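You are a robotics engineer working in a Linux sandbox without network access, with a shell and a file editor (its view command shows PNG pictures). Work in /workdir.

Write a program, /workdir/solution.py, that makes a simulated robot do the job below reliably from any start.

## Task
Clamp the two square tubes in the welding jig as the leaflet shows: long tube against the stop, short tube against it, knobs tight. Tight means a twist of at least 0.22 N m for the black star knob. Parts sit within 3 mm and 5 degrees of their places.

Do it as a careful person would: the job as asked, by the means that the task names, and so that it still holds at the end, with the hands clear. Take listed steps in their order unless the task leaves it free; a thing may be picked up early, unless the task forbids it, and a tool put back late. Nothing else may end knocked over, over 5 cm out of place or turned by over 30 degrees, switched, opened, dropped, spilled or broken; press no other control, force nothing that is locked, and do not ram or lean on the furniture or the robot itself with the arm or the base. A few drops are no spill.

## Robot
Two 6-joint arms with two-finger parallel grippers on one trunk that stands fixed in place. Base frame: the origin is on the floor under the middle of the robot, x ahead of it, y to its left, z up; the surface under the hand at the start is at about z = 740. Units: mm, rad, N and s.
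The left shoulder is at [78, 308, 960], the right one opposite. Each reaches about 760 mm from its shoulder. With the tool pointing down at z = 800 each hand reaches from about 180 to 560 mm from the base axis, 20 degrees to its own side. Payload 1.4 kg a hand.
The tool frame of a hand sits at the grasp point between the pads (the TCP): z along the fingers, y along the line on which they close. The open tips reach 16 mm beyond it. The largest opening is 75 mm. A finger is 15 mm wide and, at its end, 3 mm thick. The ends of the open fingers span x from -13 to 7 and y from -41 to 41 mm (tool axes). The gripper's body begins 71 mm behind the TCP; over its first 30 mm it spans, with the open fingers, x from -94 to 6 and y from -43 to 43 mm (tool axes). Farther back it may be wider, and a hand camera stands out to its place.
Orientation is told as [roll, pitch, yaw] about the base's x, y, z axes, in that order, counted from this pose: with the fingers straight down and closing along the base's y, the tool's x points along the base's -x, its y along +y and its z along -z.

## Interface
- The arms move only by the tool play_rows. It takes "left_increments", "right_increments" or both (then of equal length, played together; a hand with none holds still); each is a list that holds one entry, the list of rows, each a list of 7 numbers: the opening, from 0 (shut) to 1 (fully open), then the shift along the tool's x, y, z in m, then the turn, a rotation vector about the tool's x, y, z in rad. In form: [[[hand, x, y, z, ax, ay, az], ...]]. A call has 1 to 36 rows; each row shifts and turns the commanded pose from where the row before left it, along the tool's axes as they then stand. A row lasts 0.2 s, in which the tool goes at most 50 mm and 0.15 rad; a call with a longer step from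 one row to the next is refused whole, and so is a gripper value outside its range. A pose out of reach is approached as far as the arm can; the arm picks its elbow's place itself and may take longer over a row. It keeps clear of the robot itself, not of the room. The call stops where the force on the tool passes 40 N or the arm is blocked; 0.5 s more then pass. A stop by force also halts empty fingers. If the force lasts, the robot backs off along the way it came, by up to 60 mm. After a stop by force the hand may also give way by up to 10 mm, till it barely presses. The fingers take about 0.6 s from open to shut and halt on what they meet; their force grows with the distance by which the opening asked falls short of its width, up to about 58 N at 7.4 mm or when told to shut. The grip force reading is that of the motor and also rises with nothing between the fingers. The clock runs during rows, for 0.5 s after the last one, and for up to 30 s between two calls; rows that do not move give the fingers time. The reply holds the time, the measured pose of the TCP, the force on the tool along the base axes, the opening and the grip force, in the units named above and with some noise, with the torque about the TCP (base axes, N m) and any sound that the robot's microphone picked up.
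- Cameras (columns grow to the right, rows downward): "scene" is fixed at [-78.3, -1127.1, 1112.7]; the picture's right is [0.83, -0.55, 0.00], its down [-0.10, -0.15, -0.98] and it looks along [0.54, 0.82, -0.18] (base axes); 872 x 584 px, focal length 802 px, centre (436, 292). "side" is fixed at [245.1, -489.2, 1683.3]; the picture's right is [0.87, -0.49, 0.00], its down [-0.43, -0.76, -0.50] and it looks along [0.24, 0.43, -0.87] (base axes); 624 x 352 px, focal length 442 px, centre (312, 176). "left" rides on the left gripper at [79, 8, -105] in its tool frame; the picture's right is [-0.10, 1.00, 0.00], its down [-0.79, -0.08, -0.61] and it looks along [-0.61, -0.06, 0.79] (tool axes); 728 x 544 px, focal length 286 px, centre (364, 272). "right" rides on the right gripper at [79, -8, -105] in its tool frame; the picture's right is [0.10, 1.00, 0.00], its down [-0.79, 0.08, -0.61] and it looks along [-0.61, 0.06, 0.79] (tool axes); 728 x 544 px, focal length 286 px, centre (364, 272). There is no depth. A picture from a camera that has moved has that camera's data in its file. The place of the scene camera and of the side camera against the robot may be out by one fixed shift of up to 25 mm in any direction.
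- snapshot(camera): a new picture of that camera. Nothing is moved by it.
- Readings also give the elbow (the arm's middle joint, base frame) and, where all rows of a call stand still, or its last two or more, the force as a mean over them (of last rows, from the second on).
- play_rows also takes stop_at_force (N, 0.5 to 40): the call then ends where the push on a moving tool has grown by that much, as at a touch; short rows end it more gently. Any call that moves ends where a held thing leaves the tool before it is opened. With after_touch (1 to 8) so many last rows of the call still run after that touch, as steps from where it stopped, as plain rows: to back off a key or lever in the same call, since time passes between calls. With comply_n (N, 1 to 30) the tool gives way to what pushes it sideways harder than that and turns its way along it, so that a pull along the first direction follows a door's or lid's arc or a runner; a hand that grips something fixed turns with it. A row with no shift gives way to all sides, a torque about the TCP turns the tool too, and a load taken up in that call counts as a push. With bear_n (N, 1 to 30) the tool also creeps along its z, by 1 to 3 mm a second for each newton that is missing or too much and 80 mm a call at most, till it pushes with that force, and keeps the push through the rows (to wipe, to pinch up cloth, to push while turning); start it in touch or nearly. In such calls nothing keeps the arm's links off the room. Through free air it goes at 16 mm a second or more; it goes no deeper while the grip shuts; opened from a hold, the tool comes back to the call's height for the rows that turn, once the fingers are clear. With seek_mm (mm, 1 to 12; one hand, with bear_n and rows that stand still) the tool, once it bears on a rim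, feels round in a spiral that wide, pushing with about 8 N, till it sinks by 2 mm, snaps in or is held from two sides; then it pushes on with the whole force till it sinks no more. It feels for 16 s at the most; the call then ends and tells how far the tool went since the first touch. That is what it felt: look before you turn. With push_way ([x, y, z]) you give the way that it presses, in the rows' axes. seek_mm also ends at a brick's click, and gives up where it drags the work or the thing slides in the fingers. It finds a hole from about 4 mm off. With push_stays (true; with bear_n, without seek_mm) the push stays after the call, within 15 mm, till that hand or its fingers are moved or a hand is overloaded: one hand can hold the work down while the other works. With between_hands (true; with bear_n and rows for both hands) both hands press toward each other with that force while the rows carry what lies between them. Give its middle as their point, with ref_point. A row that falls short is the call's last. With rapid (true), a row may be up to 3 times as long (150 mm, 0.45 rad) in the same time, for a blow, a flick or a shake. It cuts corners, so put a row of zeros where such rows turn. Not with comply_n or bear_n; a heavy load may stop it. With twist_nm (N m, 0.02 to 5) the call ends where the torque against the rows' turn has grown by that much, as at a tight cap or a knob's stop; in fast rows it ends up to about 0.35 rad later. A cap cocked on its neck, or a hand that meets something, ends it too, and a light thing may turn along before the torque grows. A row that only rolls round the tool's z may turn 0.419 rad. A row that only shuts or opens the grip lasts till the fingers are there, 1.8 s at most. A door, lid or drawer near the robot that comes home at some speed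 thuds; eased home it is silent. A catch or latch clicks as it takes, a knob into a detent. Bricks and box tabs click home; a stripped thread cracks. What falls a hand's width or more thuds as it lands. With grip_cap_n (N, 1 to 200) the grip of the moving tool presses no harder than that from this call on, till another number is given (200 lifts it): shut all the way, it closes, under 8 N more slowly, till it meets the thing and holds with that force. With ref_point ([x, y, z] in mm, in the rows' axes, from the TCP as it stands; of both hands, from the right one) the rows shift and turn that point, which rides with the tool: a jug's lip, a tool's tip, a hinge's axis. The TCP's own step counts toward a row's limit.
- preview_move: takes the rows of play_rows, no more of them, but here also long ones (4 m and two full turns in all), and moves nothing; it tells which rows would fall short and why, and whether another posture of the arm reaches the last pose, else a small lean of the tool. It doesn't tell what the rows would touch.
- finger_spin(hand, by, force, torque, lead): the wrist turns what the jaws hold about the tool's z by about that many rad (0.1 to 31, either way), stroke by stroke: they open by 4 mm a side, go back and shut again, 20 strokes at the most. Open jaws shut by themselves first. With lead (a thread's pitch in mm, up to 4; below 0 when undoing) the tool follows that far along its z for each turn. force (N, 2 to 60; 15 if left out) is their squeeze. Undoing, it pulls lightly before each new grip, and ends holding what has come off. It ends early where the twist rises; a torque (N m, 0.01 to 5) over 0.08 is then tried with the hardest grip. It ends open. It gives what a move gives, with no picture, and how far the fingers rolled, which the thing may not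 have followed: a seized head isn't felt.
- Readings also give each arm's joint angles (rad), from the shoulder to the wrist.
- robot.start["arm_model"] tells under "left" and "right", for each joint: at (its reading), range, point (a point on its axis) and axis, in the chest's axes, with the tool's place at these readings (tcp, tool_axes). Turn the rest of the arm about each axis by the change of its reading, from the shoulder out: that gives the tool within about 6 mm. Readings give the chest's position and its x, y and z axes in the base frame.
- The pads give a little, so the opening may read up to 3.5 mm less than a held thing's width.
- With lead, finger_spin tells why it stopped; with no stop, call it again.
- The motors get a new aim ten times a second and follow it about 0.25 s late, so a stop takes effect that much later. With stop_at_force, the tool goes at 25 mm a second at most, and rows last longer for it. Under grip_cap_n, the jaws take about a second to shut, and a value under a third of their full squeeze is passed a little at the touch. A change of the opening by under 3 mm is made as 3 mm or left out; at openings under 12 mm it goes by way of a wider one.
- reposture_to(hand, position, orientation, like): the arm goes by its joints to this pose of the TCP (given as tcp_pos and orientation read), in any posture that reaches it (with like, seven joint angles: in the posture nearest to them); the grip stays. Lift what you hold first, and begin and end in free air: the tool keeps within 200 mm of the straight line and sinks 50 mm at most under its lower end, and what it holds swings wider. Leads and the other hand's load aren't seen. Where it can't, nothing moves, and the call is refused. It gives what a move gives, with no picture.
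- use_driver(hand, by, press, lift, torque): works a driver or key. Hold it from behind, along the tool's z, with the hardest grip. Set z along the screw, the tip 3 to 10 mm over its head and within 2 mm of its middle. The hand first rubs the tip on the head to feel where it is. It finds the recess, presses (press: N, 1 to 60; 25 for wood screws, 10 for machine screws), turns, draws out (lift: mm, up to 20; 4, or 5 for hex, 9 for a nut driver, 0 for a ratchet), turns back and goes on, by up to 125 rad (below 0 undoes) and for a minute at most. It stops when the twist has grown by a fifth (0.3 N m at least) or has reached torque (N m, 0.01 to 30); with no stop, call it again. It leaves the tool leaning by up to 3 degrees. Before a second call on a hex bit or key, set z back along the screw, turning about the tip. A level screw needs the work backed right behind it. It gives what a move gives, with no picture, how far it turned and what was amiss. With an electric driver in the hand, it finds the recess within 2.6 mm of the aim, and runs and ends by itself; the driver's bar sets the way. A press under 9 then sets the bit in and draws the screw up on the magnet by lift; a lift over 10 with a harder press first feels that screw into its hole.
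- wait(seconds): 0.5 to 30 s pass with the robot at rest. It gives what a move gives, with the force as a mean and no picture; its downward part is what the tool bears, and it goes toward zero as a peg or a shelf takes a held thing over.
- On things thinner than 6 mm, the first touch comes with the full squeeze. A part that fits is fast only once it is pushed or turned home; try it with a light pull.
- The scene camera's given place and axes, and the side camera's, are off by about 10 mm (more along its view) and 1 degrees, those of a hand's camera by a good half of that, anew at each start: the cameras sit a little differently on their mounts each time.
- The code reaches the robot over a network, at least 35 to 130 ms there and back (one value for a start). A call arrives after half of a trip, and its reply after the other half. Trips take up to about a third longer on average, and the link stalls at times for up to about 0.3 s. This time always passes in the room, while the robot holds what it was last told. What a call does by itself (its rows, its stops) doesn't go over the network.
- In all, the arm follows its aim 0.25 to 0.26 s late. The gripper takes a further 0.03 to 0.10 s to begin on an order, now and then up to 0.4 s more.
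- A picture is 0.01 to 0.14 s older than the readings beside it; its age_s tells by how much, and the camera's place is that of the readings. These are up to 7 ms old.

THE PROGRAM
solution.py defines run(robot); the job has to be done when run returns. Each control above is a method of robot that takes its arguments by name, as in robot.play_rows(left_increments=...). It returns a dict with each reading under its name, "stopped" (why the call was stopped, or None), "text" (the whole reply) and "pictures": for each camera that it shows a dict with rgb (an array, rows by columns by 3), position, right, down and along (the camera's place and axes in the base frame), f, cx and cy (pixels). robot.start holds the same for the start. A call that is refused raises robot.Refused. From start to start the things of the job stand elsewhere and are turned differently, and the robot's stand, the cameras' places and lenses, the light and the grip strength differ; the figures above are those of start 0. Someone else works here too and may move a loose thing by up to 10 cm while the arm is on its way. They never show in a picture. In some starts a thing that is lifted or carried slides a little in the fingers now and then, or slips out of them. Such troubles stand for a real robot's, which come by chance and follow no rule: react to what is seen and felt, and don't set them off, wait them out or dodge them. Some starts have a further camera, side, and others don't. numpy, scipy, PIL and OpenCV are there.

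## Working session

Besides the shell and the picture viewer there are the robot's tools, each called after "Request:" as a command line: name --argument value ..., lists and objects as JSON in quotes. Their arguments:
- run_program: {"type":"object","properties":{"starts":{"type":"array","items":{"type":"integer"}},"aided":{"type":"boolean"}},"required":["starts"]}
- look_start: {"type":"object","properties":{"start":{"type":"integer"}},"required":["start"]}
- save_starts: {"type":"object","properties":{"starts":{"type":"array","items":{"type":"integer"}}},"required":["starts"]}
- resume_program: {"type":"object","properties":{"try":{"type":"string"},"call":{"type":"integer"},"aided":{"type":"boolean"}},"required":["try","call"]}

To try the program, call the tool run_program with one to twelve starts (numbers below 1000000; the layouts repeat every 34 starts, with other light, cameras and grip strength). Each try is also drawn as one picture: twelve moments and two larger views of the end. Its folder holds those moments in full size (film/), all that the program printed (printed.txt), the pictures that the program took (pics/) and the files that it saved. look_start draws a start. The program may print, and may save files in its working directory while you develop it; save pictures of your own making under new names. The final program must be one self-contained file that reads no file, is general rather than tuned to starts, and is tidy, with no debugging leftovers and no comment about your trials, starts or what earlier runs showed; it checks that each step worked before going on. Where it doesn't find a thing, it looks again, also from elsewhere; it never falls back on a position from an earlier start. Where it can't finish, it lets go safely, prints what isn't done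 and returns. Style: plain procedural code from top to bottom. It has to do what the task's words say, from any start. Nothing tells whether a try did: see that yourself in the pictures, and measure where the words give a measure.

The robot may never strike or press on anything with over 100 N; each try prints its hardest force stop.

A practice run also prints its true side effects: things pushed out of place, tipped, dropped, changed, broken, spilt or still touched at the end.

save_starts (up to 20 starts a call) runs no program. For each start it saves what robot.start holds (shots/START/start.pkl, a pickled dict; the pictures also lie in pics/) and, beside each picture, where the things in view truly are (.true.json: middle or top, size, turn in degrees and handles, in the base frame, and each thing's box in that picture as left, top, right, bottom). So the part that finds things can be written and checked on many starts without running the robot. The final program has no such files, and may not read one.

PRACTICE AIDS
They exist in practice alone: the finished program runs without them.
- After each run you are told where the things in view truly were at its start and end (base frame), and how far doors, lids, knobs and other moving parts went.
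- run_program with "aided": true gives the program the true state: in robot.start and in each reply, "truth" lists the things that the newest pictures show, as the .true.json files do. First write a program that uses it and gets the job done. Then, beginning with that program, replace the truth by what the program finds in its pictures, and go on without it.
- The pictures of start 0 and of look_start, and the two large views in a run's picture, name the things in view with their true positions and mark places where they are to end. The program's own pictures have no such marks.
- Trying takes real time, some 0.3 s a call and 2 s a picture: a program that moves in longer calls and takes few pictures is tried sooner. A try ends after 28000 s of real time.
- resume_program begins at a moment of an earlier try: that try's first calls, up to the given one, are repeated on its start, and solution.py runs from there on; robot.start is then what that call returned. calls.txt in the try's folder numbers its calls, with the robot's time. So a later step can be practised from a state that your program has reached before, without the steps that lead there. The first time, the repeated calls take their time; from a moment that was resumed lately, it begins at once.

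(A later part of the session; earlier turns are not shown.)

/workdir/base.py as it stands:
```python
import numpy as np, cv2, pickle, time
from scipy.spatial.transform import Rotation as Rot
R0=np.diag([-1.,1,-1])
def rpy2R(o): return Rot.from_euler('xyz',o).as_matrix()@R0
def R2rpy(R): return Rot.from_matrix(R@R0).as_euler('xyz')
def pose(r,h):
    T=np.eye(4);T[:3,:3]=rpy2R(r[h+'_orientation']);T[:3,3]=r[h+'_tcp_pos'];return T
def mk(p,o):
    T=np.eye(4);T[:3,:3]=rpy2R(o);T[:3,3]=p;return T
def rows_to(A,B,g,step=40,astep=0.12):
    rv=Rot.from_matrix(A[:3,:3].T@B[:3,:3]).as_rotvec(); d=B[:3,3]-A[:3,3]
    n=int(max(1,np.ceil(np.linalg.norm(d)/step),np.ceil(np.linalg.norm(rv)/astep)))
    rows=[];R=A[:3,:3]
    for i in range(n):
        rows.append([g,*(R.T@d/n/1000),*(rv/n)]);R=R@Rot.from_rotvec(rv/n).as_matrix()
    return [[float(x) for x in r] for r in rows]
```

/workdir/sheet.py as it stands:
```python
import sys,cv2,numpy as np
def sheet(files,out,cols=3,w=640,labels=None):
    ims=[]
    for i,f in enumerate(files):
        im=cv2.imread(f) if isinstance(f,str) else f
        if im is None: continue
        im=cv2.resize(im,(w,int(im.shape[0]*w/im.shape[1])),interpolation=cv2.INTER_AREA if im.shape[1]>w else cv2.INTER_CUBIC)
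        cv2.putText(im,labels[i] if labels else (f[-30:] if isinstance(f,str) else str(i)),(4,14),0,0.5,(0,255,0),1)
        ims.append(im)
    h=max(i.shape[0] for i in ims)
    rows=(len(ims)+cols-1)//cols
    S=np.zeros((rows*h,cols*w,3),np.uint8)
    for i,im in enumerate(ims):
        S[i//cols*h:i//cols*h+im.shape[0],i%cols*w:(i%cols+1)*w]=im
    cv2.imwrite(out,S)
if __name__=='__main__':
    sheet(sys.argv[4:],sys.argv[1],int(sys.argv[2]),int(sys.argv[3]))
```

```bash
cd /workdir; ls runs/004_start8 runs/004_start8/pics | head -60; cat runs/004_start8/printed.txt | head -30; cat runs/004_start8/calls.txt | tail -4 | cut -c1-600; python3 sheet.py v/a.png 3 660 $(ls runs/004_start8/pics/*left.png | tail -n +2 | head -9)
```

```text
runs/004_start8:
calls.txt
film
film.png
log.pkl
pics
printed.txt
solution.py

runs/004_start8/pics:
000_left.json
000_left.png
000_right.json
000_right.png
000_scene.json
000_scene.png
000_side.json
000_side.png
003_left.json
003_left.png
005_left.json
005_left.png
008_left.json
008_left.png
010_left.json
010_left.png
013_left.json
013_left.png
015_left.json
015_left.png
017_left.json
017_left.png
020_left.json
020_left.png
022_left.json
022_left.png
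024_left.json
024_left.png
027_left.json
027_left.png
029_left.json
029_left.png
031_left.json
031_left.png
033_right.json
033_right.png
036_right.json
036_right.png
038_right.json
038_right.png
041_right.json
041_right.png
043_right.json
043_right.png
045_right.json
045_right.png
['Refused', 'start']
right cmd [ 300. -350.  950.] [0. 0. 0.] err [-0.8 -1.5 -0.3] [-0.01   0.007 -0.005] None [] 1.6 1.0
time_s: 1.6
left_tcp_pos: [321.5, 91.4, 969.9]
left_orientation: [-0.009, -0.002, 0.0]
left_wrist_force: [0.8, 0.5, -0.1]
left_ft_torque: [0.0, 0.0, 0.01]
left_gripper_width: 75.0
left_finger_force: 0.0
left_joint angles: [0.595, 0.374, 0.0, 1.421, 1.342, 1.564, 0.595]
left_elbow: [156.0, 234.8, 1206.0]
right_tcp_pos: [299.2, -351.5, 949.7]
right_orientation: [-0.01, 0.007, -0.005]
right_wrist_force: [0.6, 0.6, -0.2]
right_ft_torque: [-0.03, 0.0, 0.0]
right_gripper_width: 75.0
right_finger_force: 0.2
right_joint angles: [-0.175, 0.073, 0.0, 1.871, 1.203, 1.583, -0.169]
right_elbow: [98.9, -307.1, 1223.1]
right joints allow a turn about the tool's z of: [2.269, -1.92]
chest position: [-0.1, -0.2, 960.0]
chest axes: [[1.0, 0.0, 0.0], [0.0, 1.0, 0.0], [0.0, 0.0, 1.0]]
left cmd [370.  30. 900.] [0. 0. 0.] err [0.5 0.6 0. ] [-0.002  0.005 -0.001] None [] 2.9 0.8
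snap 1.5 None None
taken dict_keys(['stopped', 'text', 'taken', 'truth', 'pictures'])
left cmd [370.  30. 860.] [0. 0. 0.] err [ 1.9 -2.2  0. ] [-0.003  0.002 -0.002] None [] 3.8 0.6
snap 1.2 None None
left cmd [420.  30. 860.] [0.  0.4 0. ] err [-18.5  -4.9  -2. ] [-0.016 -0.215 -0.005] None [] 5.2 0.8
snap 1.0 None None
left cmd [370. 100. 860.] [ 0.  0. -1.] err [-22.5   1.1 -11.2] [ 0.154 -0.099 -0.002] None [] 7.8 1.5
36 41.0 s play_rows
37 41.1 s snapshot
38 42.4 s play_rows
39 42.5 s snapshot
```

View /workdir/v/a.png

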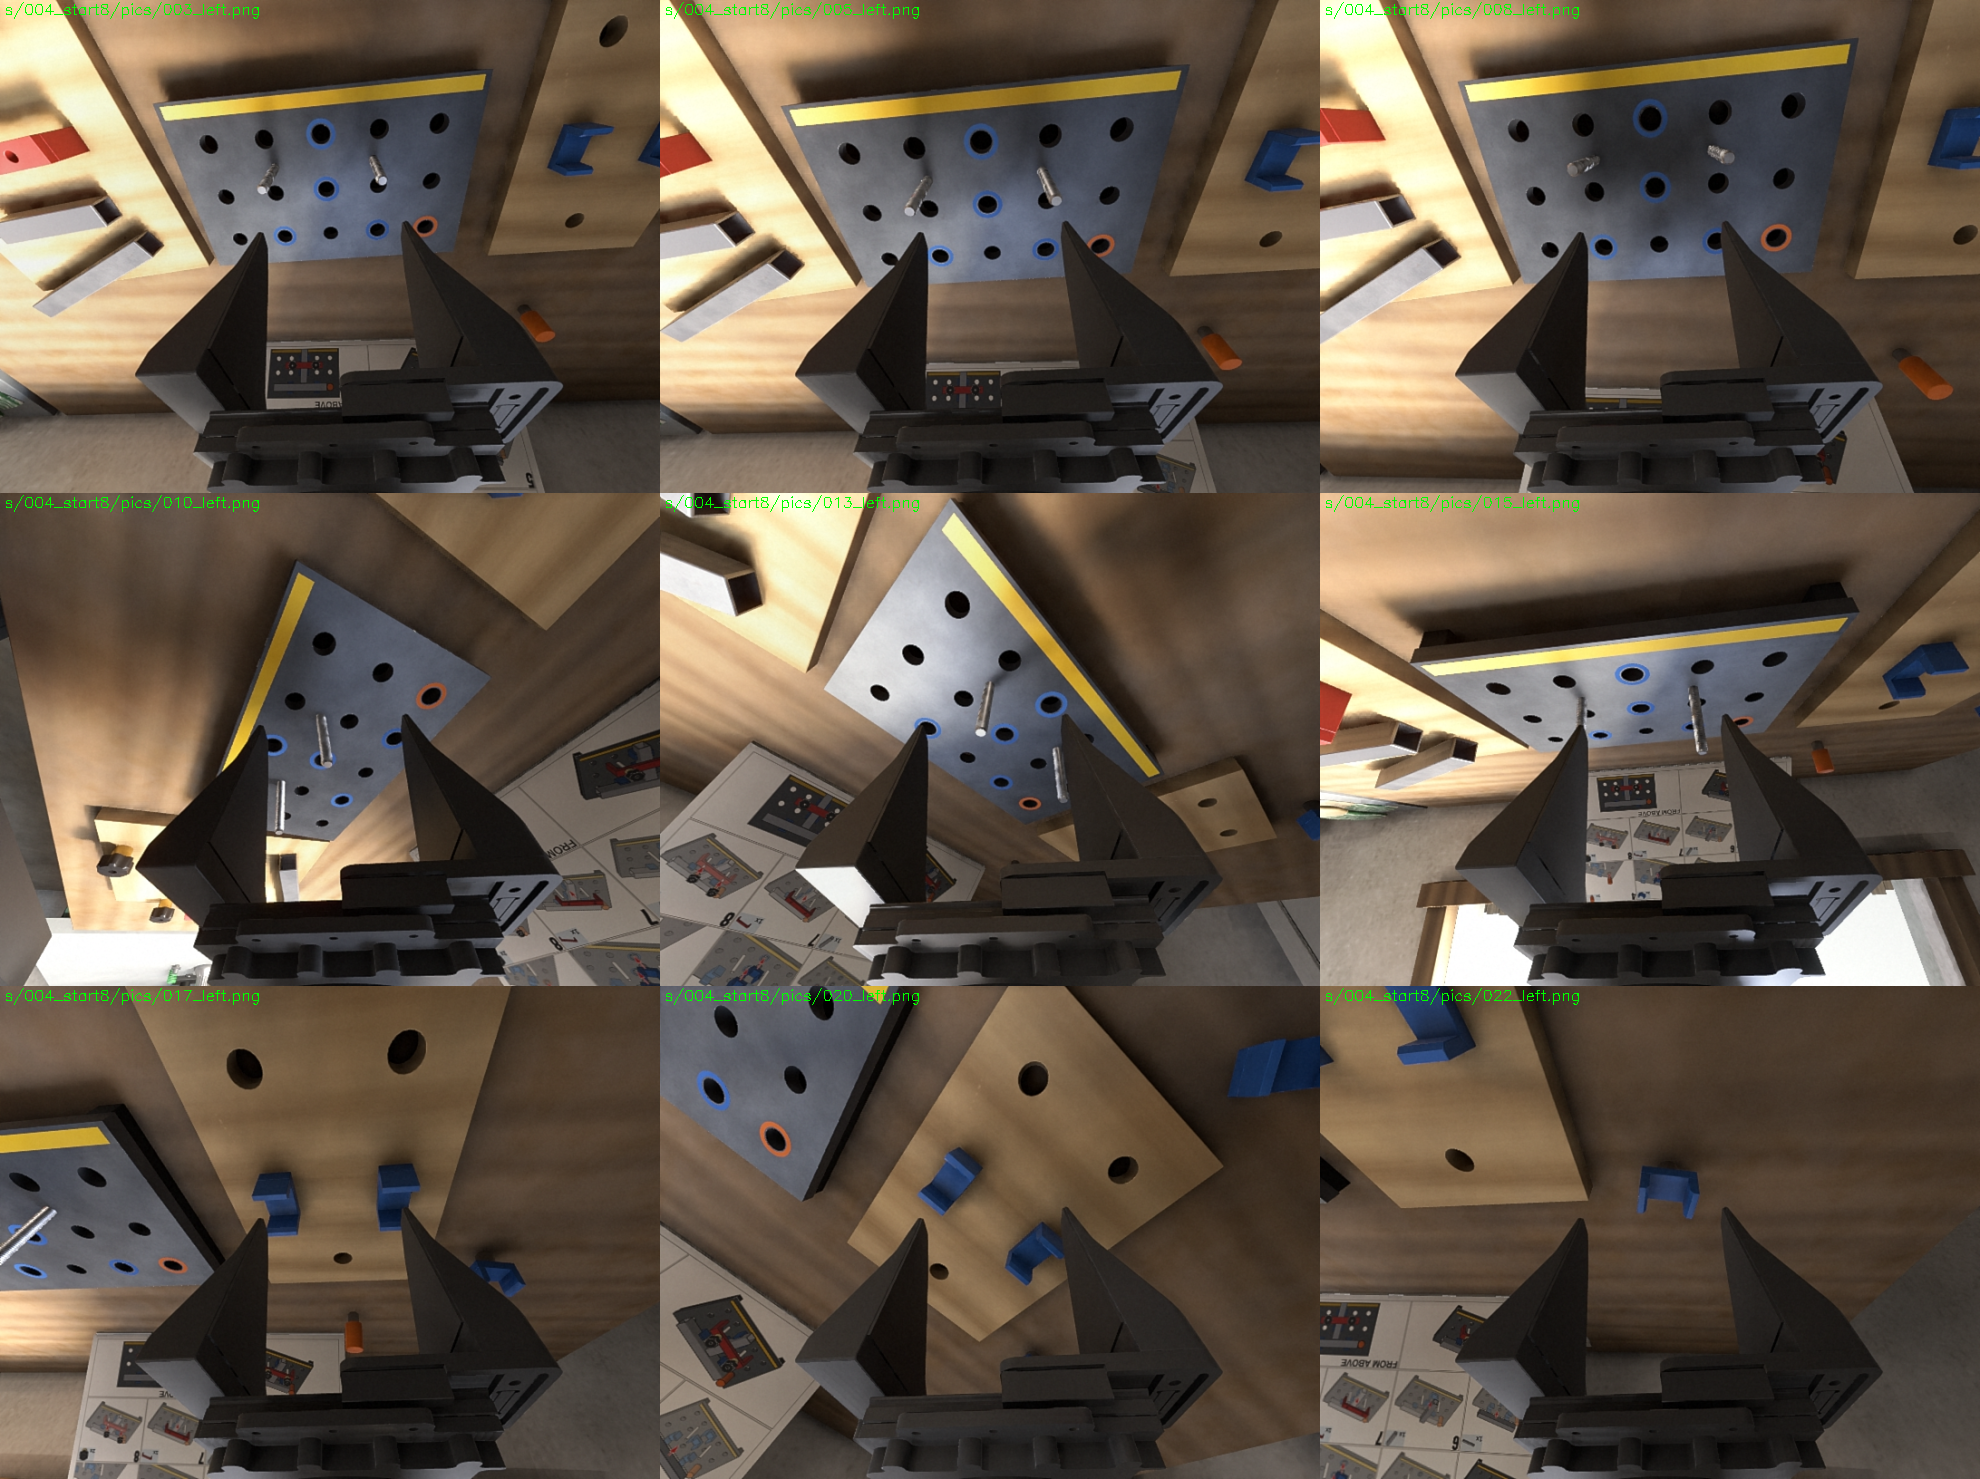

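```bash
cd /workdir; P=runs/004_start8/pics; python3 sheet.py v/a.png 3 660 $P/024_left.png $P/027_left.png $P/029_left.png $P/033_right.png $P/036_right.png $P/038_right.png $P/041_right.png $P/043_right.png $P/045_right.png; cat $P/003_left.json; python3 -c "
import pickle
L=pickle.load(open('runs/004_start8/log.pkl','rb'))
print(L[0][2]['truth'][:2])"
```

```text
{"position": [291.9, 39.5, 1004.8], "right": [0.0982, 0.9951, -0.0018], "down": [0.7903, -0.0769, 0.608], "along": [0.6048, -0.0612, -0.794], "f": 285.9, "cx": 364.0, "cy": 272.0, "age_s": 0.048}[{'name': 'fixture plate', 'centre': [390.0, 30.0, 781.0], 'size': [270.0, 170.0, 81.0], 'yaw': -90.0, 'tilt': 0, 'foot_top_z': [740.0, 821.0]}, {'name': 'blue tube cradle', 'centre': [477.0, 431.0, 760.0], 'size': [22.0, 38.0, 40.0], 'yaw': -11.0, 'tilt': 0, 'foot_top_z': [740.0, 780.0]}]
```

View /workdir/v/a.png

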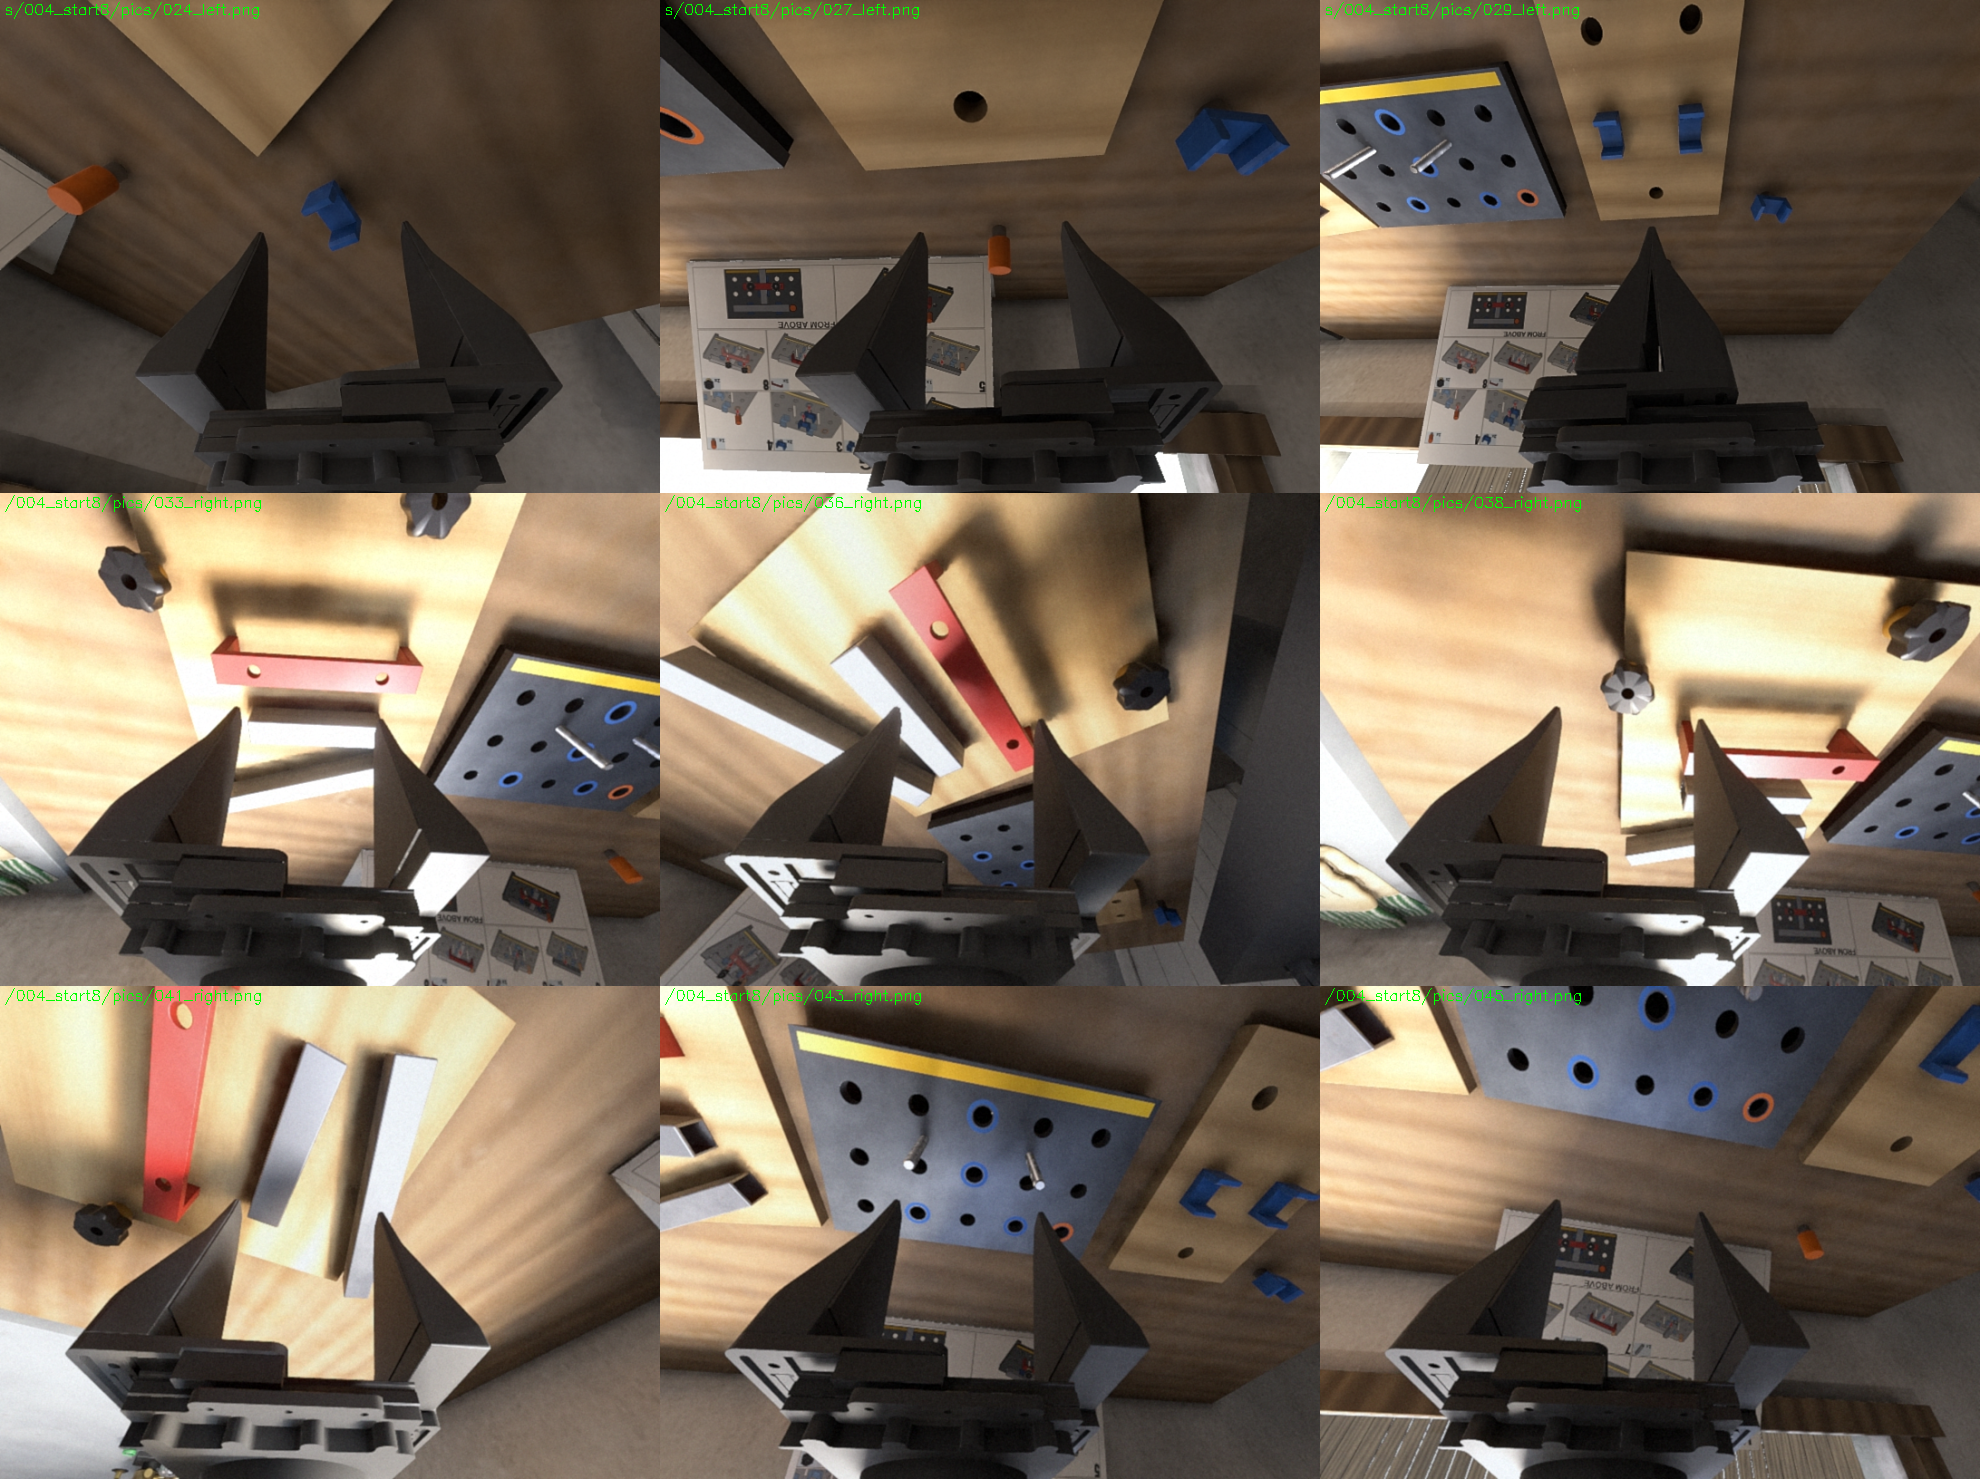

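```bash
cd /workdir; cat > a1.py <<'E'
from base import *
np.set_printoptions(suppress=True,precision=3,linewidth=200)
for s in list(range(0,34,2)):
    d=pickle.load(open(f'shots/{s}/start.pkl','rb'))
    o=[s]
    for h in('left','right'):
        p=d['pictures'][h];T=pose(d,h)
        C=np.eye(4);C[:3,0]=p['right'];C[:3,1]=p['down'];C[:3,2]=p['along'];C[:3,3]=p['position']
        M=np.linalg.inv(T)@C
        o+=[p['rgb'].shape[:2],p['f'],M[:3,3].round(1),M[:3,2].round(2),np.array(d[h+'_tcp_pos']).round()]
    p=d['pictures']['scene']
    print(*o,p['rgb'].shape[:2],p['f'],d['chest position'])
E
python3 a1.py
```

```text
0 (544, 728) 285.9 [  78.8    7.3 -105.2] [-0.61 -0.06  0.79] [286. 426. 968.] (544, 728) 285.9 [  79.5   -7.8 -104.8] [-0.61  0.06  0.79] [ 321. -225.  998.] (584, 872) 802.3 [-0.1, 0.1, 960.1]
2 (544, 728) 285.9 [  78.5    7.1 -105. ] [-0.61 -0.06  0.79] [318. 233. 970.] (544, 728) 285.9 [  79.5   -7.4 -105. ] [-0.61  0.06  0.79] [ 293. -410.  966.] (584, 872) 658.0 [-0.1, -0.0, 960.1]
4 (544, 728) 285.9 [  79.     8.1 -105.1] [-0.61 -0.06  0.79] [304. 137. 970.] (544, 728) 285.9 [  79.7   -8.2 -104.9] [-0.61  0.06  0.79] [ 266. -457. 1024.] (584, 872) 789.7 [0.0, 0.0, 960.0]
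6 (544, 728) 285.9 [  78.9    8.2 -104.8] [-0.61 -0.06  0.79] [ 254.  470. 1005.] (544, 728) 285.9 [  79.5   -8.1 -104.7] [-0.61  0.06  0.79] [ 267. -457. 1020.] (584, 872) 712.2 [-0.1, -0.0, 960.2]
8 (544, 728) 285.9 [  79.7    8.4 -105. ] [-0.61 -0.06  0.79] [321.  91. 970.] (544, 728) 285.9 [  78.5   -7.9 -104.9] [-0.61  0.06  0.79] [ 349. -187.  969.] (584, 872) 690.7 [-0.1, -0.2, 960.0]
10 (544, 728) 285.9 [  79.     7.3 -105.1] [-0.61 -0.06  0.79] [254. 474. 968.] (544, 728) 285.9 [  79.8   -7.5 -104.9] [-0.61  0.06  0.79] [ 300. -139.  970.] (584, 872) 802.3 [0.0, -0.1, 960.0]
12 (544, 728) 285.9 [  80.1    7.7 -105.2] [-0.61 -0.06  0.79] [250. 479. 968.] (544, 728) 285.9 [  78.8   -8.  -104.9] [-0.61  0.06  0.79] [ 274. -450. 1003.] (584, 872) 802.3 [0.0, 0.1, 960.1]
14 (544, 728) 285.9 [  79.4    7.2 -105.1] [-0.61 -0.06  0.79] [251. 472. 968.] (544, 728) 285.9 [  79.2   -7.2 -104.5] [-0.61  0.06  0.79] [ 274. -455.  971.] (584, 872) 802.3 [-0.0, -0.1, 960.2]
16 (544, 728) 285.9 [  79.4    8.2 -105. ] [-0.61 -0.06  0.79] [237. 494. 968.] (544, 728) 285.9 [  78.9   -7.9 -105. ] [-0.61  0.06  0.79] [271. -44. 969.] (584, 872) 761.1 [-0.1, 0.1, 960.0]
18 (544, 728) 285.9 [  79.1    8.3 -105.2] [-0.61 -0.06  0.79] [285. 430. 968.] (544, 728) 285.9 [  79.2   -8.  -104.5] [-0.61  0.06  0.79] [ 234. -494. 1006.] (584, 872) 802.3 [0.0, 0.0, 959.9]
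20 (544, 728) 285.9 [  78.8    7.3 -104.9] [-0.61 -0.06  0.79] [230. 502. 969.] (544, 728) 285.9 [  79.7   -7.3 -104.9] [-0.61  0.06  0.79] [ 270.  -44. 1000.] (584, 872) 716.1 [0.1, -0.1, 960.1]
22 (544, 728) 285.9 [  79.     7.1 -104.9] [-0.61 -0.06  0.79] [330. 217. 992.] (544, 728) 285.9 [  79.7   -7.3 -105.1] [-0.61  0.06  0.79] [ 296. -407.  967.] (584, 872) 699.5 [0.1, 0.1, 960.0]
24 (544, 728) 285.9 [  79.6    7.3 -105.2] [-0.61 -0.06  0.79] [198. 520. 969.] (544, 728) 285.9 [  78.6   -7.5 -104.7] [-0.61  0.06  0.79] [272. -17. 969.] (584, 872) 749.7 [-0.1, -0.1, 959.9]
26 (544, 728) 285.9 [  79.6    8.5 -105. ] [-0.61 -0.06  0.79] [ 284.  178. 1023.] (544, 728) 285.9 [  79.2   -8.3 -104.8] [-0.61  0.06  0.79] [ 293. -418.  968.] (584, 872) 710.8 [0.1, -0.0, 960.0]
28 (544, 728) 285.9 [  78.5    7.6 -105.3] [-0.61 -0.06  0.79] [274. 447. 968.] (544, 728) 285.9 [  79.7   -7.5 -105. ] [-0.61  0.06  0.79] [ 295. -155. 1024.] (584, 872) 675.2 [-0.1, -0.2, 960.0]
30 (544, 728) 285.9 [  78.4    7.7 -105.1] [-0.61 -0.06  0.79] [308. 130. 990.] (544, 728) 285.9 [  79.7   -8.  -104.8] [-0.61  0.06  0.79] [ 266. -453.  965.] (584, 872) 743.1 [0.0, 0.2, 960.0]
32 (544, 728) 285.9 [  79.8    7.7 -104.8] [-0.61 -0.06  0.79] [192. 527. 969.] (544, 728) 285.9 [  78.8   -7.8 -104.7] [-0.61  0.06  0.79] [272. -29. 969.] (584, 872) 658.8 [-0.1, 0.0, 960.1]
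```

```bash
cd /workdir; cat > a2.py <<'E'
from base import *
from scipy.optimize import least_squares
from scipy.ndimage import map_coordinates
np.set_printoptions(suppress=True,precision=2,linewidth=200)
L=pickle.load(open('runs/004_start8/log.pkl','rb'))
def camT(p):
    C=np.eye(4);C[:3,0]=p['right'];C[:3,1]=p['down'];C[:3,2]=p['along'];C[:3,3]=p['position']
    u,s,vt=np.linalg.svd(C[:3,:3]);C[:3,:3]=u@vt;return C
def proj(C,P,f=285.9):
    X=(P-C[:3,3])@C[:3,:3];return X[:,:2]/X[:,2:]*f+[363.5,271.5]
H=np.array([[390+x,30+y,761.] for x in(-50,0,50) for y in(-100,-50,0,50,100)])
for i in [0,1,2,3,4,5,17]:
    h,_,r=L[i];p=r['pictures'][h];C=camT(p);im=p['rgb']
    g=im.astype(np.float32).max(2)
    bg=cv2.morphologyEx(g,cv2.MORPH_CLOSE,np.ones((41,41),np.uint8))
    m=(g<0.5*bg).astype(np.uint8)
    n,lab,st,cen=cv2.connectedComponentsWithStats(m)
    cen=cen[(st[:,4]>40)&(st[:,4]<900)]
    uv=proj(C,H)
    best=None
    for a in uv:
      for b in cen:
        if np.linalg.norm(a-b)<40:
            d=np.linalg.norm((uv+b-a)[:,None]-cen[None],axis=2);sc=np.minimum(d.min(1),10).sum()
            if best is None or sc<best[0]:best=(sc,d)
    d=best[1];ok=d.min(1)<10;q=cen[d.argmin(1)]
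    def upd(x):
        D=C.copy();D[:3,:3]=Rot.from_rotvec(x[:3]).as_matrix()@C[:3,:3];D[:3,3]+=x[3:6];return D
    s=least_squares(lambda x:(proj(upd(x),H[ok])-q[ok]).ravel(),np.zeros(6),loss='soft_l1',f_scale=0.5)
    D=upd(s.x)
    tcp=lambda C:C[:3,3]+C[:3,2]*131.6
    print(i,h,ok.sum(),np.degrees(s.x[:3]),s.x[3:],'tcp',tcp(D)-tcp(C),np.median(abs(s.fun)).round(2))
    if i in(1,2):
        # rectified plate
        xs,ys=np.meshgrid(np.arange(-100,100,.2),np.arange(-150,150,.2),indexing='ij')
        u=proj(D,np.c_[xs.ravel()+390,ys.ravel()+30,np.full(xs.size,761)]).reshape(*xs.shape,2).astype(np.float32)
        o=cv2.remap(im,u[...,0],u[...,1],cv2.INTER_CUBIC)[...,::-1].copy()
        o[::50,::5]=(0,255,0);o[::5,::50]=(0,255,0)
        cv2.imwrite(f'v/r{i}.png',o)
E
python3 a2.py
```

```text
0 left 15 [-0.52  3.25  0.59] [ 3.52  6.28 -4.52] tcp [-2.44  6.1  -8.79] 0.08
1 left 13 [-0.47  3.41  0.47] [ 3.54  6.53 -5.05] tcp [-2.73  6.29 -9.56] 0.09
2 left 14 [-0.79  3.    0.78] [ 5.18  4.85 -4.63] tcp [-0.87  3.99 -7.46] 0.15
3 left 10 [0.04 3.35 0.38] [ 3.29  9.57 -9.33] tcp [ -1.92   9.98 -12.47] 0.07
4 left 11 [0.05 3.18 0.22] [ 6.53  6.39 -9.44] tcp [  1.1    6.76 -13.4 ] 0.04
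5 left 13 [ 0.87  3.46 -0.39] [ 3.64  9.5  -9.94] tcp [  0.78   9.38 -17.48] 0.1
17 right 9 [0.2 1.1 4.3] [ 0.7   2.28 -6.01] tcp [-2.16  8.57 -7.49] 0.08
```

View /workdir/v/r2.png

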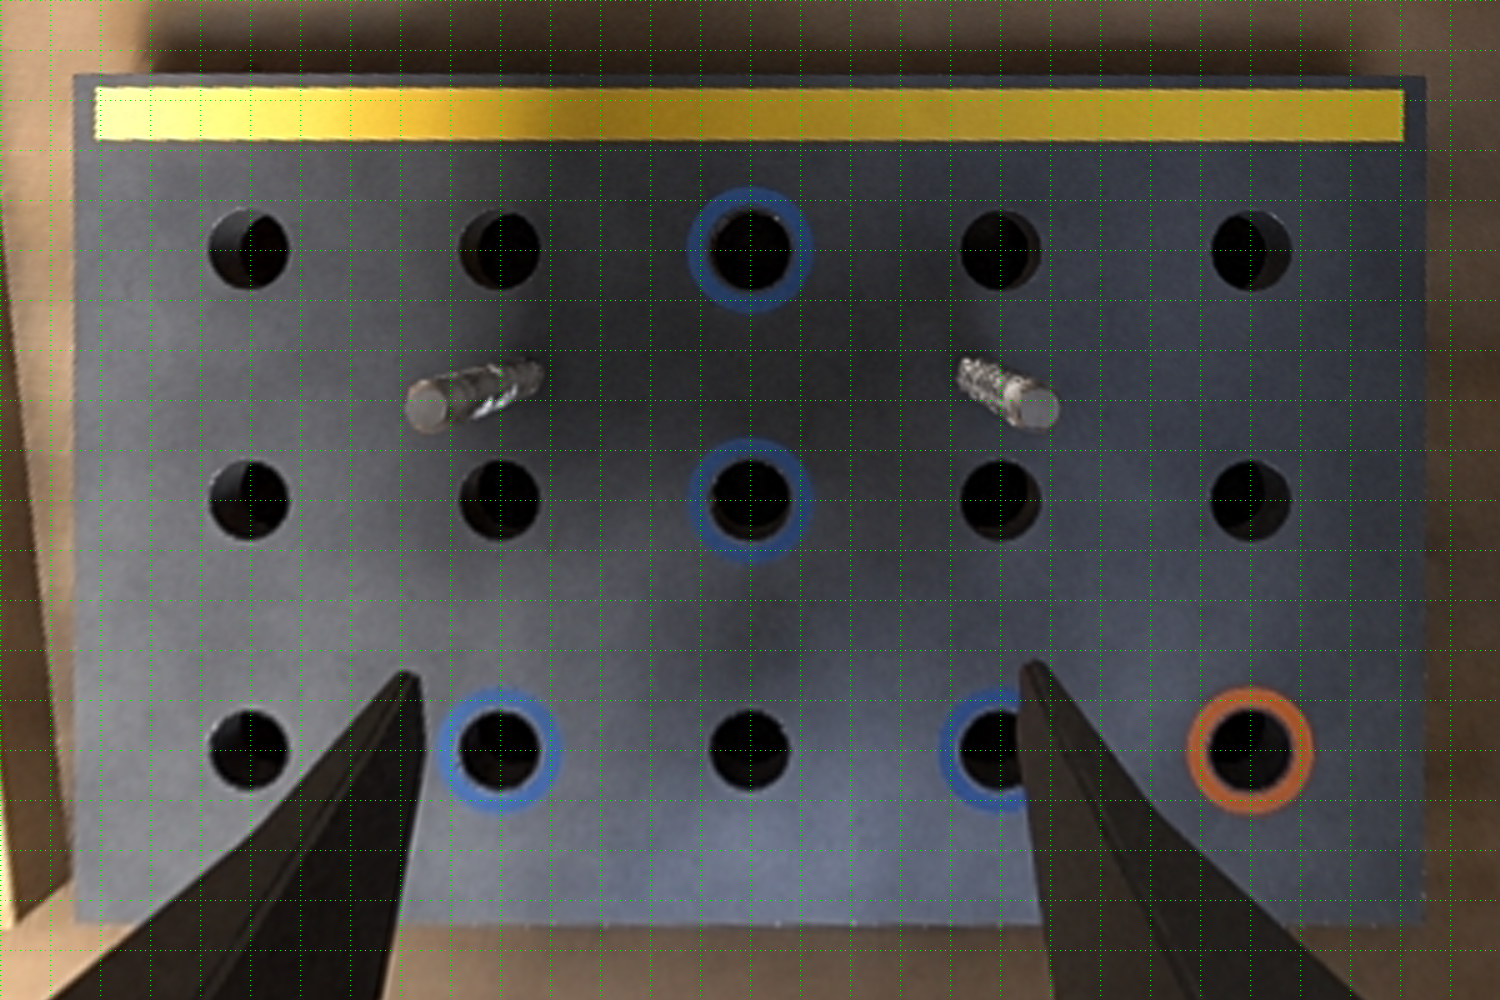

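```bash
cd /workdir; cat > a3.py <<'E'
from base import *
np.set_printoptions(suppress=True,precision=3,linewidth=200)
def fk(m,q):
    T=np.eye(4)
    for i in range(7):
        a=np.array(m['axis'][i]);
        if not a.any(): continue
        a=a/np.linalg.norm(a)
        R=Rot.from_rotvec(a*(q[i]-m['at'][i])).as_matrix();p=np.array(m['point'][i])
        S=np.eye(4);S[:3,:3]=R;S[:3,3]=p-R@p;T=T@S
        yield T
D=[pickle.load(open(f'shots/{s}/start.pkl','rb')) for s in range(34)]
for h in('left','right'):
  for s in(0,5):
    m=D[s]['arm_model'][h]
    q0=[0,0,0,np.pi/2,np.pi/2,np.pi/2,0]
    Ts=[np.eye(4)]+list(fk(m,q0))
    idx=[0,1,3,4,5,6]
    for k,i in enumerate(idx):
        print(h,i,(Ts[k]@[*m['point'][i],1])[:3].round(1),Ts[k][:3,:3]@m['axis'][i])
    print('tcp',(Ts[-1]@[*m['tcp'],1])[:3],Ts[-1][:3,:3]@np.array(m['tool_axes']).T)
  m=D[0]['arm_model'][h]
  for s in range(0,34,4):
    T=list(fk(m,D[s][h+'_joint angles']))[-1]
    P=pose(D[s],h)
    print(s,(T@[*m['tcp'],1])[:3]+[0,0,960]-P[:3,3],Rot.from_matrix(T[:3,:3]@np.array(m['tool_axes']).T@P[:3,:3].T).as_rotvec(),np.array(D[s]['arm_model'][h]['at'])-D[s][h+'_joint angles'])
E
python3 a3.py
```

```text
left 0 [ 60.  300.  -40.9] [ 0.  0. -1.]
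left 1 [ 80.  299.9   0. ] [-0.  1.  0.]
left 3 [ 80.  299.9 264.1] [-0.  1.  0.]
left 4 [325.  299.9 324. ] [-0.  1.  0.]
left 5 [364.5 300.  250. ] [ 1.  0. -0.]
left 6 [325.  300.  214.7] [0. 0. 1.]
tcp [280.971 299.991  83.693] [[-1. -0. -0.]
 [-0.  1. -0.]
 [ 0. -0. -1.]]
left 0 [ 60.  300.  -40.9] [ 0.  0. -1.]
left 1 [ 80. 300.   0.] [-0.  1.  0.]
left 3 [ 80. 300. 264.] [-0.  1. -0.]
left 4 [324.9 300.  324. ] [-0.  1. -0.]
left 5 [364.5 300.  250. ] [1. 0. 0.]
left 6 [325.  300.  214.7] [-0. -0.  1.]
tcp [280.971 299.974  83.723] [[-1. -0.  0.]
 [-0.  1.  0.]
 [-0.  0. -1.]]
0 [-0.088 -0.229 -0.191] [-0.001  0.001  0.   ] [-0.    -0.001  0.    -0.     0.     0.001  0.   ]
4 [-0.356 -0.447 -0.181] [-0.     0.001 -0.001] [-0.001 -0.001  0.     0.    -0.     0.    -0.   ]
8 [-0.285 -0.036 -0.453] [ 0.001  0.    -0.002] [-0.001 -0.001  0.    -0.001  0.    -0.     0.001]
12 [-0.073 -0.379  0.185] [-0.001 -0.001  0.001] [-0.     0.001  0.    -0.    -0.001  0.001  0.   ]
16 [0.297 0.322 0.133] [ 0.001 -0.001  0.   ] [ 0.001  0.     0.     0.     0.001 -0.001  0.   ]
20 [-0.05  -0.113 -0.304] [-0.001  0.001  0.   ] [-0.    -0.001  0.     0.    -0.001 -0.     0.   ]
24 [0.344 0.42  0.33 ] [ 0.002 -0.    -0.001] [ 0.001  0.001  0.     0.001  0.001 -0.001  0.001]
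28 [ 0.333  0.013 -0.065] [0.001 0.001 0.   ] [ 0.    -0.     0.    -0.     0.001 -0.    -0.001]
32 [ 0.209  0.007 -0.051] [-0.     0.    -0.001] [-0.    -0.     0.     0.    -0.     0.     0.001]
right 0 [  60.  -300.   -40.9] [0. 0. 1.]
right 1 [  80. -300.    0.] [-0.  1.  0.]
right 3 [  80. -300.  264.] [-0.  1.  0.]
right 4 [ 325.  -299.9  324. ] [-0.  1.  0.]
right 5 [ 364.5 -300.   250. ] [-1. -0. -0.]
right 6 [ 325.  -300.   214.7] [ 0.  0. -1.]
tcp [ 281.021 -300.003   83.701] [[-1. -0.  0.]
 [-0.  1.  0.]
 [-0.  0. -1.]]
right 0 [  60.  -300.   -40.9] [0. 0. 1.]
right 1 [  80. -300.    0.] [-0.  1.  0.]
right 3 [  80. -300.  264.] [-0.  1. -0.]
right 4 [ 325.  -299.9  324. ] [-0.  1. -0.]
right 5 [ 364.5 -300.   249.9] [-1. -0.  0.]
right 6 [ 325.  -300.   214.7] [-0.  0. -1.]
tcp [ 280.934 -299.951   83.66 ] [[-1. -0. -0.]
 [-0.  1.  0.]
 [ 0.  0. -1.]]
0 [-0.161  0.227  0.226] [0.001 0.001 0.002] [-0.001  0.     0.     0.001 -0.001  0.001  0.   ]
4 [-0.027  0.095 -0.029] [ 0.    -0.001 -0.   ] [ 0.     0.     0.    -0.    -0.     0.001 -0.001]
8 [ 0.069 -0.141 -0.059] [-0.001  0.002  0.   ] [ 0.    -0.     0.     0.    -0.001  0.    -0.001]
12 [-0.276 -0.159 -0.273] [0.001 0.001 0.   ] [ 0.    -0.     0.    -0.001  0.001 -0.     0.   ]
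16 [-0.343  0.235 -0.43 ] [-0.002  0.002  0.   ] [-0.001 -0.001  0.    -0.001  0.    -0.001 -0.   ]
20 [-0.245 -0.11  -0.286] [-0.     0.002 -0.001] [ 0.    -0.001  0.    -0.    -0.001  0.     0.   ]
24 [ 0.206 -0.025  0.012] [-0.001 -0.001  0.   ] [-0.001 -0.     0.     0.     0.    -0.001 -0.   ]
28 [-0.106 -0.149 -0.141] [-0.001 -0.     0.   ] [-0.001 -0.     0.     0.    -0.001 -0.001  0.   ]
32 [-0.052 -0.183  0.097] [-0.  0.  0.] [-0.001 -0.     0.    -0.    -0.    -0.001 -0.   ]
```

```bash
cd /workdir; cat >> base.py <<'E'
BASE={'left':np.array([60.,300,960]),'right':np.array([60.,-300,960])}
SG={'left':1,'right':-1}
def rx(a):c,s=np.cos(a),np.sin(a);return np.array([[1,0,0],[0,c,-s],[0,s,c]])
def ry(a):c,s=np.cos(a),np.sin(a);return np.array([[c,0,s],[0,1,0],[-s,0,c]])
def rz(a):c,s=np.cos(a),np.sin(a);return np.array([[c,-s,0],[s,c,0],[0,0,1]])
def joints(r,h):
    q=r[h+'_joint angles'];s=SG[h]
    return np.array([-s*q[0],q[1],q[3],q[4],s*(q[5]-np.pi/2),s*q[6]])
def chain(h,q):
    R=rz(q[0]);P=[BASE[h]];A=[R[:,2]]
    p=BASE[h]+R@[20,0,0];P.append(p);A.append(R[:,1])
    R=R@ry(q[1]);p=p+R@[0,0,264];P.append(p);A.append(R[:,1])
    R=R@ry(q[2]-np.pi/2);p=p+R@[245,0,60];P.append(p);A.append(R[:,1])
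    R=R@ry(q[3]-np.pi/2);p=p+R@[0,0,-74];P.append(p);A.append(R[:,0])
    R=R@rx(q[4]);P.append(p);A.append(R[:,2])
    R=R@rz(q[5])@R0
    T=np.eye(4);T[:3,:3]=R;T[:3,3]=p+R@[44,0,166.3]
    return T,np.array(P),np.array(A)
def fk(h,q):return chain(h,q)[0]
L2=np.hypot(245,60);OFF=np.arctan2(60,245)
def ik(h,T):
    R=T[:3,:3];w=T[:3,3]-R@[44,0,166.3]-BASE[h]
    a1=np.arctan2(w[1],w[0]);M=rz(-a1)@R@R0
    a5=np.arcsin(-M[1,2]);th=np.arctan2(M[0,2],M[2,2]);a6=np.arctan2(M[1,0],M[1,1])
    x=np.hypot(w[0],w[1])+74*np.sin(th)-20;z=w[2]+74*np.cos(th);d=np.hypot(x,z)
    if d>264+L2-2:return None
    bend=np.arccos((d*d-264**2-L2**2)/(2*264*L2))
    q2=np.arctan2(x,z)-np.arctan2(L2*np.sin(bend),264+L2*np.cos(bend));q3=bend+OFF
    q=np.array([a1,q2,q3,th+np.pi-q2-q3,a5,a6])
    if abs(q[3])>1.5 or abs(a5)>1.5 or abs(a6)>2.03 or q3>3:return None
    return q
def camT(p):
    C=np.eye(4);C[:3,0]=p['right'];C[:3,1]=p['down'];C[:3,2]=p['along'];C[:3,3]=p['position']
    u,s,vt=np.linalg.svd(C[:3,:3]);C[:3,:3]=u@vt;return C
def proj(C,P,f=285.9):
    X=(P-C[:3,3])@C[:3,:3];return X[:,:2]/X[:,2:]*f+[363.5,271.5]
def path_rows(Ts,g):
    rows=[]
    for A,B in zip(Ts[:-1],Ts[1:]):
        D=np.linalg.inv(A)@B
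        rows.append([g,*map(float,D[:3,3]/1000),*map(float,Rot.from_matrix(D[:3,:3]).as_rotvec())])
    return rows
def jpath(h,qa,qb):
    for n in range(1,80):
        Ts=[fk(h,qa+(qb-qa)*i/n) for i in range(n+1)]
        r=np.array(path_rows(Ts,1))
        if np.linalg.norm(r[:,1:4],axis=1).max()<.045 and np.linalg.norm(r[:,4:],axis=1).max()<.14:return Ts
E
cat base.py > solution.py; cat >> solution.py <<'E'
def run(robot):
    log=[]
    r=robot.start
    pl=np.array([t for t in r['truth'] if 'plate' in t['name']][0]['centre']);pl[2]=764
    rng=np.random.default_rng(1)
    cq={h:joints(r,h) for h in BASE}
    def go(h,q,g=1):
        r=robot.play_rows(**{h+'_increments':[path_rows(jpath(h,cq[h],q),g)]})
        cq[h]=q
        if r['stopped'] or 'short' in r['text']:print(r['text'])
        return r
    for h in BASE: go(h,ik(h,mk([280,450*SG[h],950],[0,0,0])))
    for h in BASE:
        n=0
        while n<45:
            p=pl+[rng.uniform(-200,120),rng.uniform(-220,220),rng.uniform(110,220)]
            T=np.eye(4);T[:3,3]=p;T[:3,:3]=rz(rng.uniform(-2.5,2.5))@ry(rng.uniform(-.6,.6))@rx(rng.uniform(-.4,.4))@R0
            q=ik(h,T)
            if q is None or q[2]<.5:continue
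            M=np.eye(4);M[:3,3]=[79,8*SG[h],-105];M[:3,:3]=np.array([[-.1*SG[h],1,0],[-.79,-.08*SG[h],-.61],[-.61,-.06*SG[h],.79]]).T
            uv=proj(T@M,np.array([pl]))[0]
            if not(150<uv[0]<580 and 70<uv[1]<210):continue
            if min(P[2,3] for P in jpath(h,cq[h],q))<860:continue
            prev=cq[h]
            r=go(h,q);s=robot.snapshot(camera=h);n+=1
            log.append(dict(h=h,cq=q,prev=prev,r={k:v for k,v in r.items() if k!='truth'},pic=s['pictures'][h]))
        go(h,ik(h,mk([280,450*SG[h],950],[0,0,0])))
    pickle.dump((pl,log),open('log.pkl','wb'))
E
python3 -c "
from base import *
d=pickle.load(open('shots/3/start.pkl','rb'))
for h in BASE:
    q=joints(d,h);print(q,ik(h,pose(d,h)),(fk(h,q)-pose(d,h)).round(3))
"
```

```text
[ 0.389       0.099       1.773       1.271       0.01420367 -0.387     ] [ 0.38922456  0.09979227  1.77346482  1.27213758  0.01451006 -0.38725098] [[-0.    -0.     0.002  0.402]
 [-0.    -0.     0.001  0.037]
 [-0.002  0.001 -0.     0.232]
 [ 0.     0.     0.     0.   ]]
[ 0.166       0.077       1.787       1.276       0.00479633 -0.166     ] [ 0.16616681  0.07772719  1.7876002   1.27543824  0.00493113 -0.16616885] [[ 0.    -0.     0.001  0.022]
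 [-0.     0.    -0.    -0.069]
 [-0.001 -0.     0.     0.315]
 [ 0.     0.     0.     0.   ]]
```

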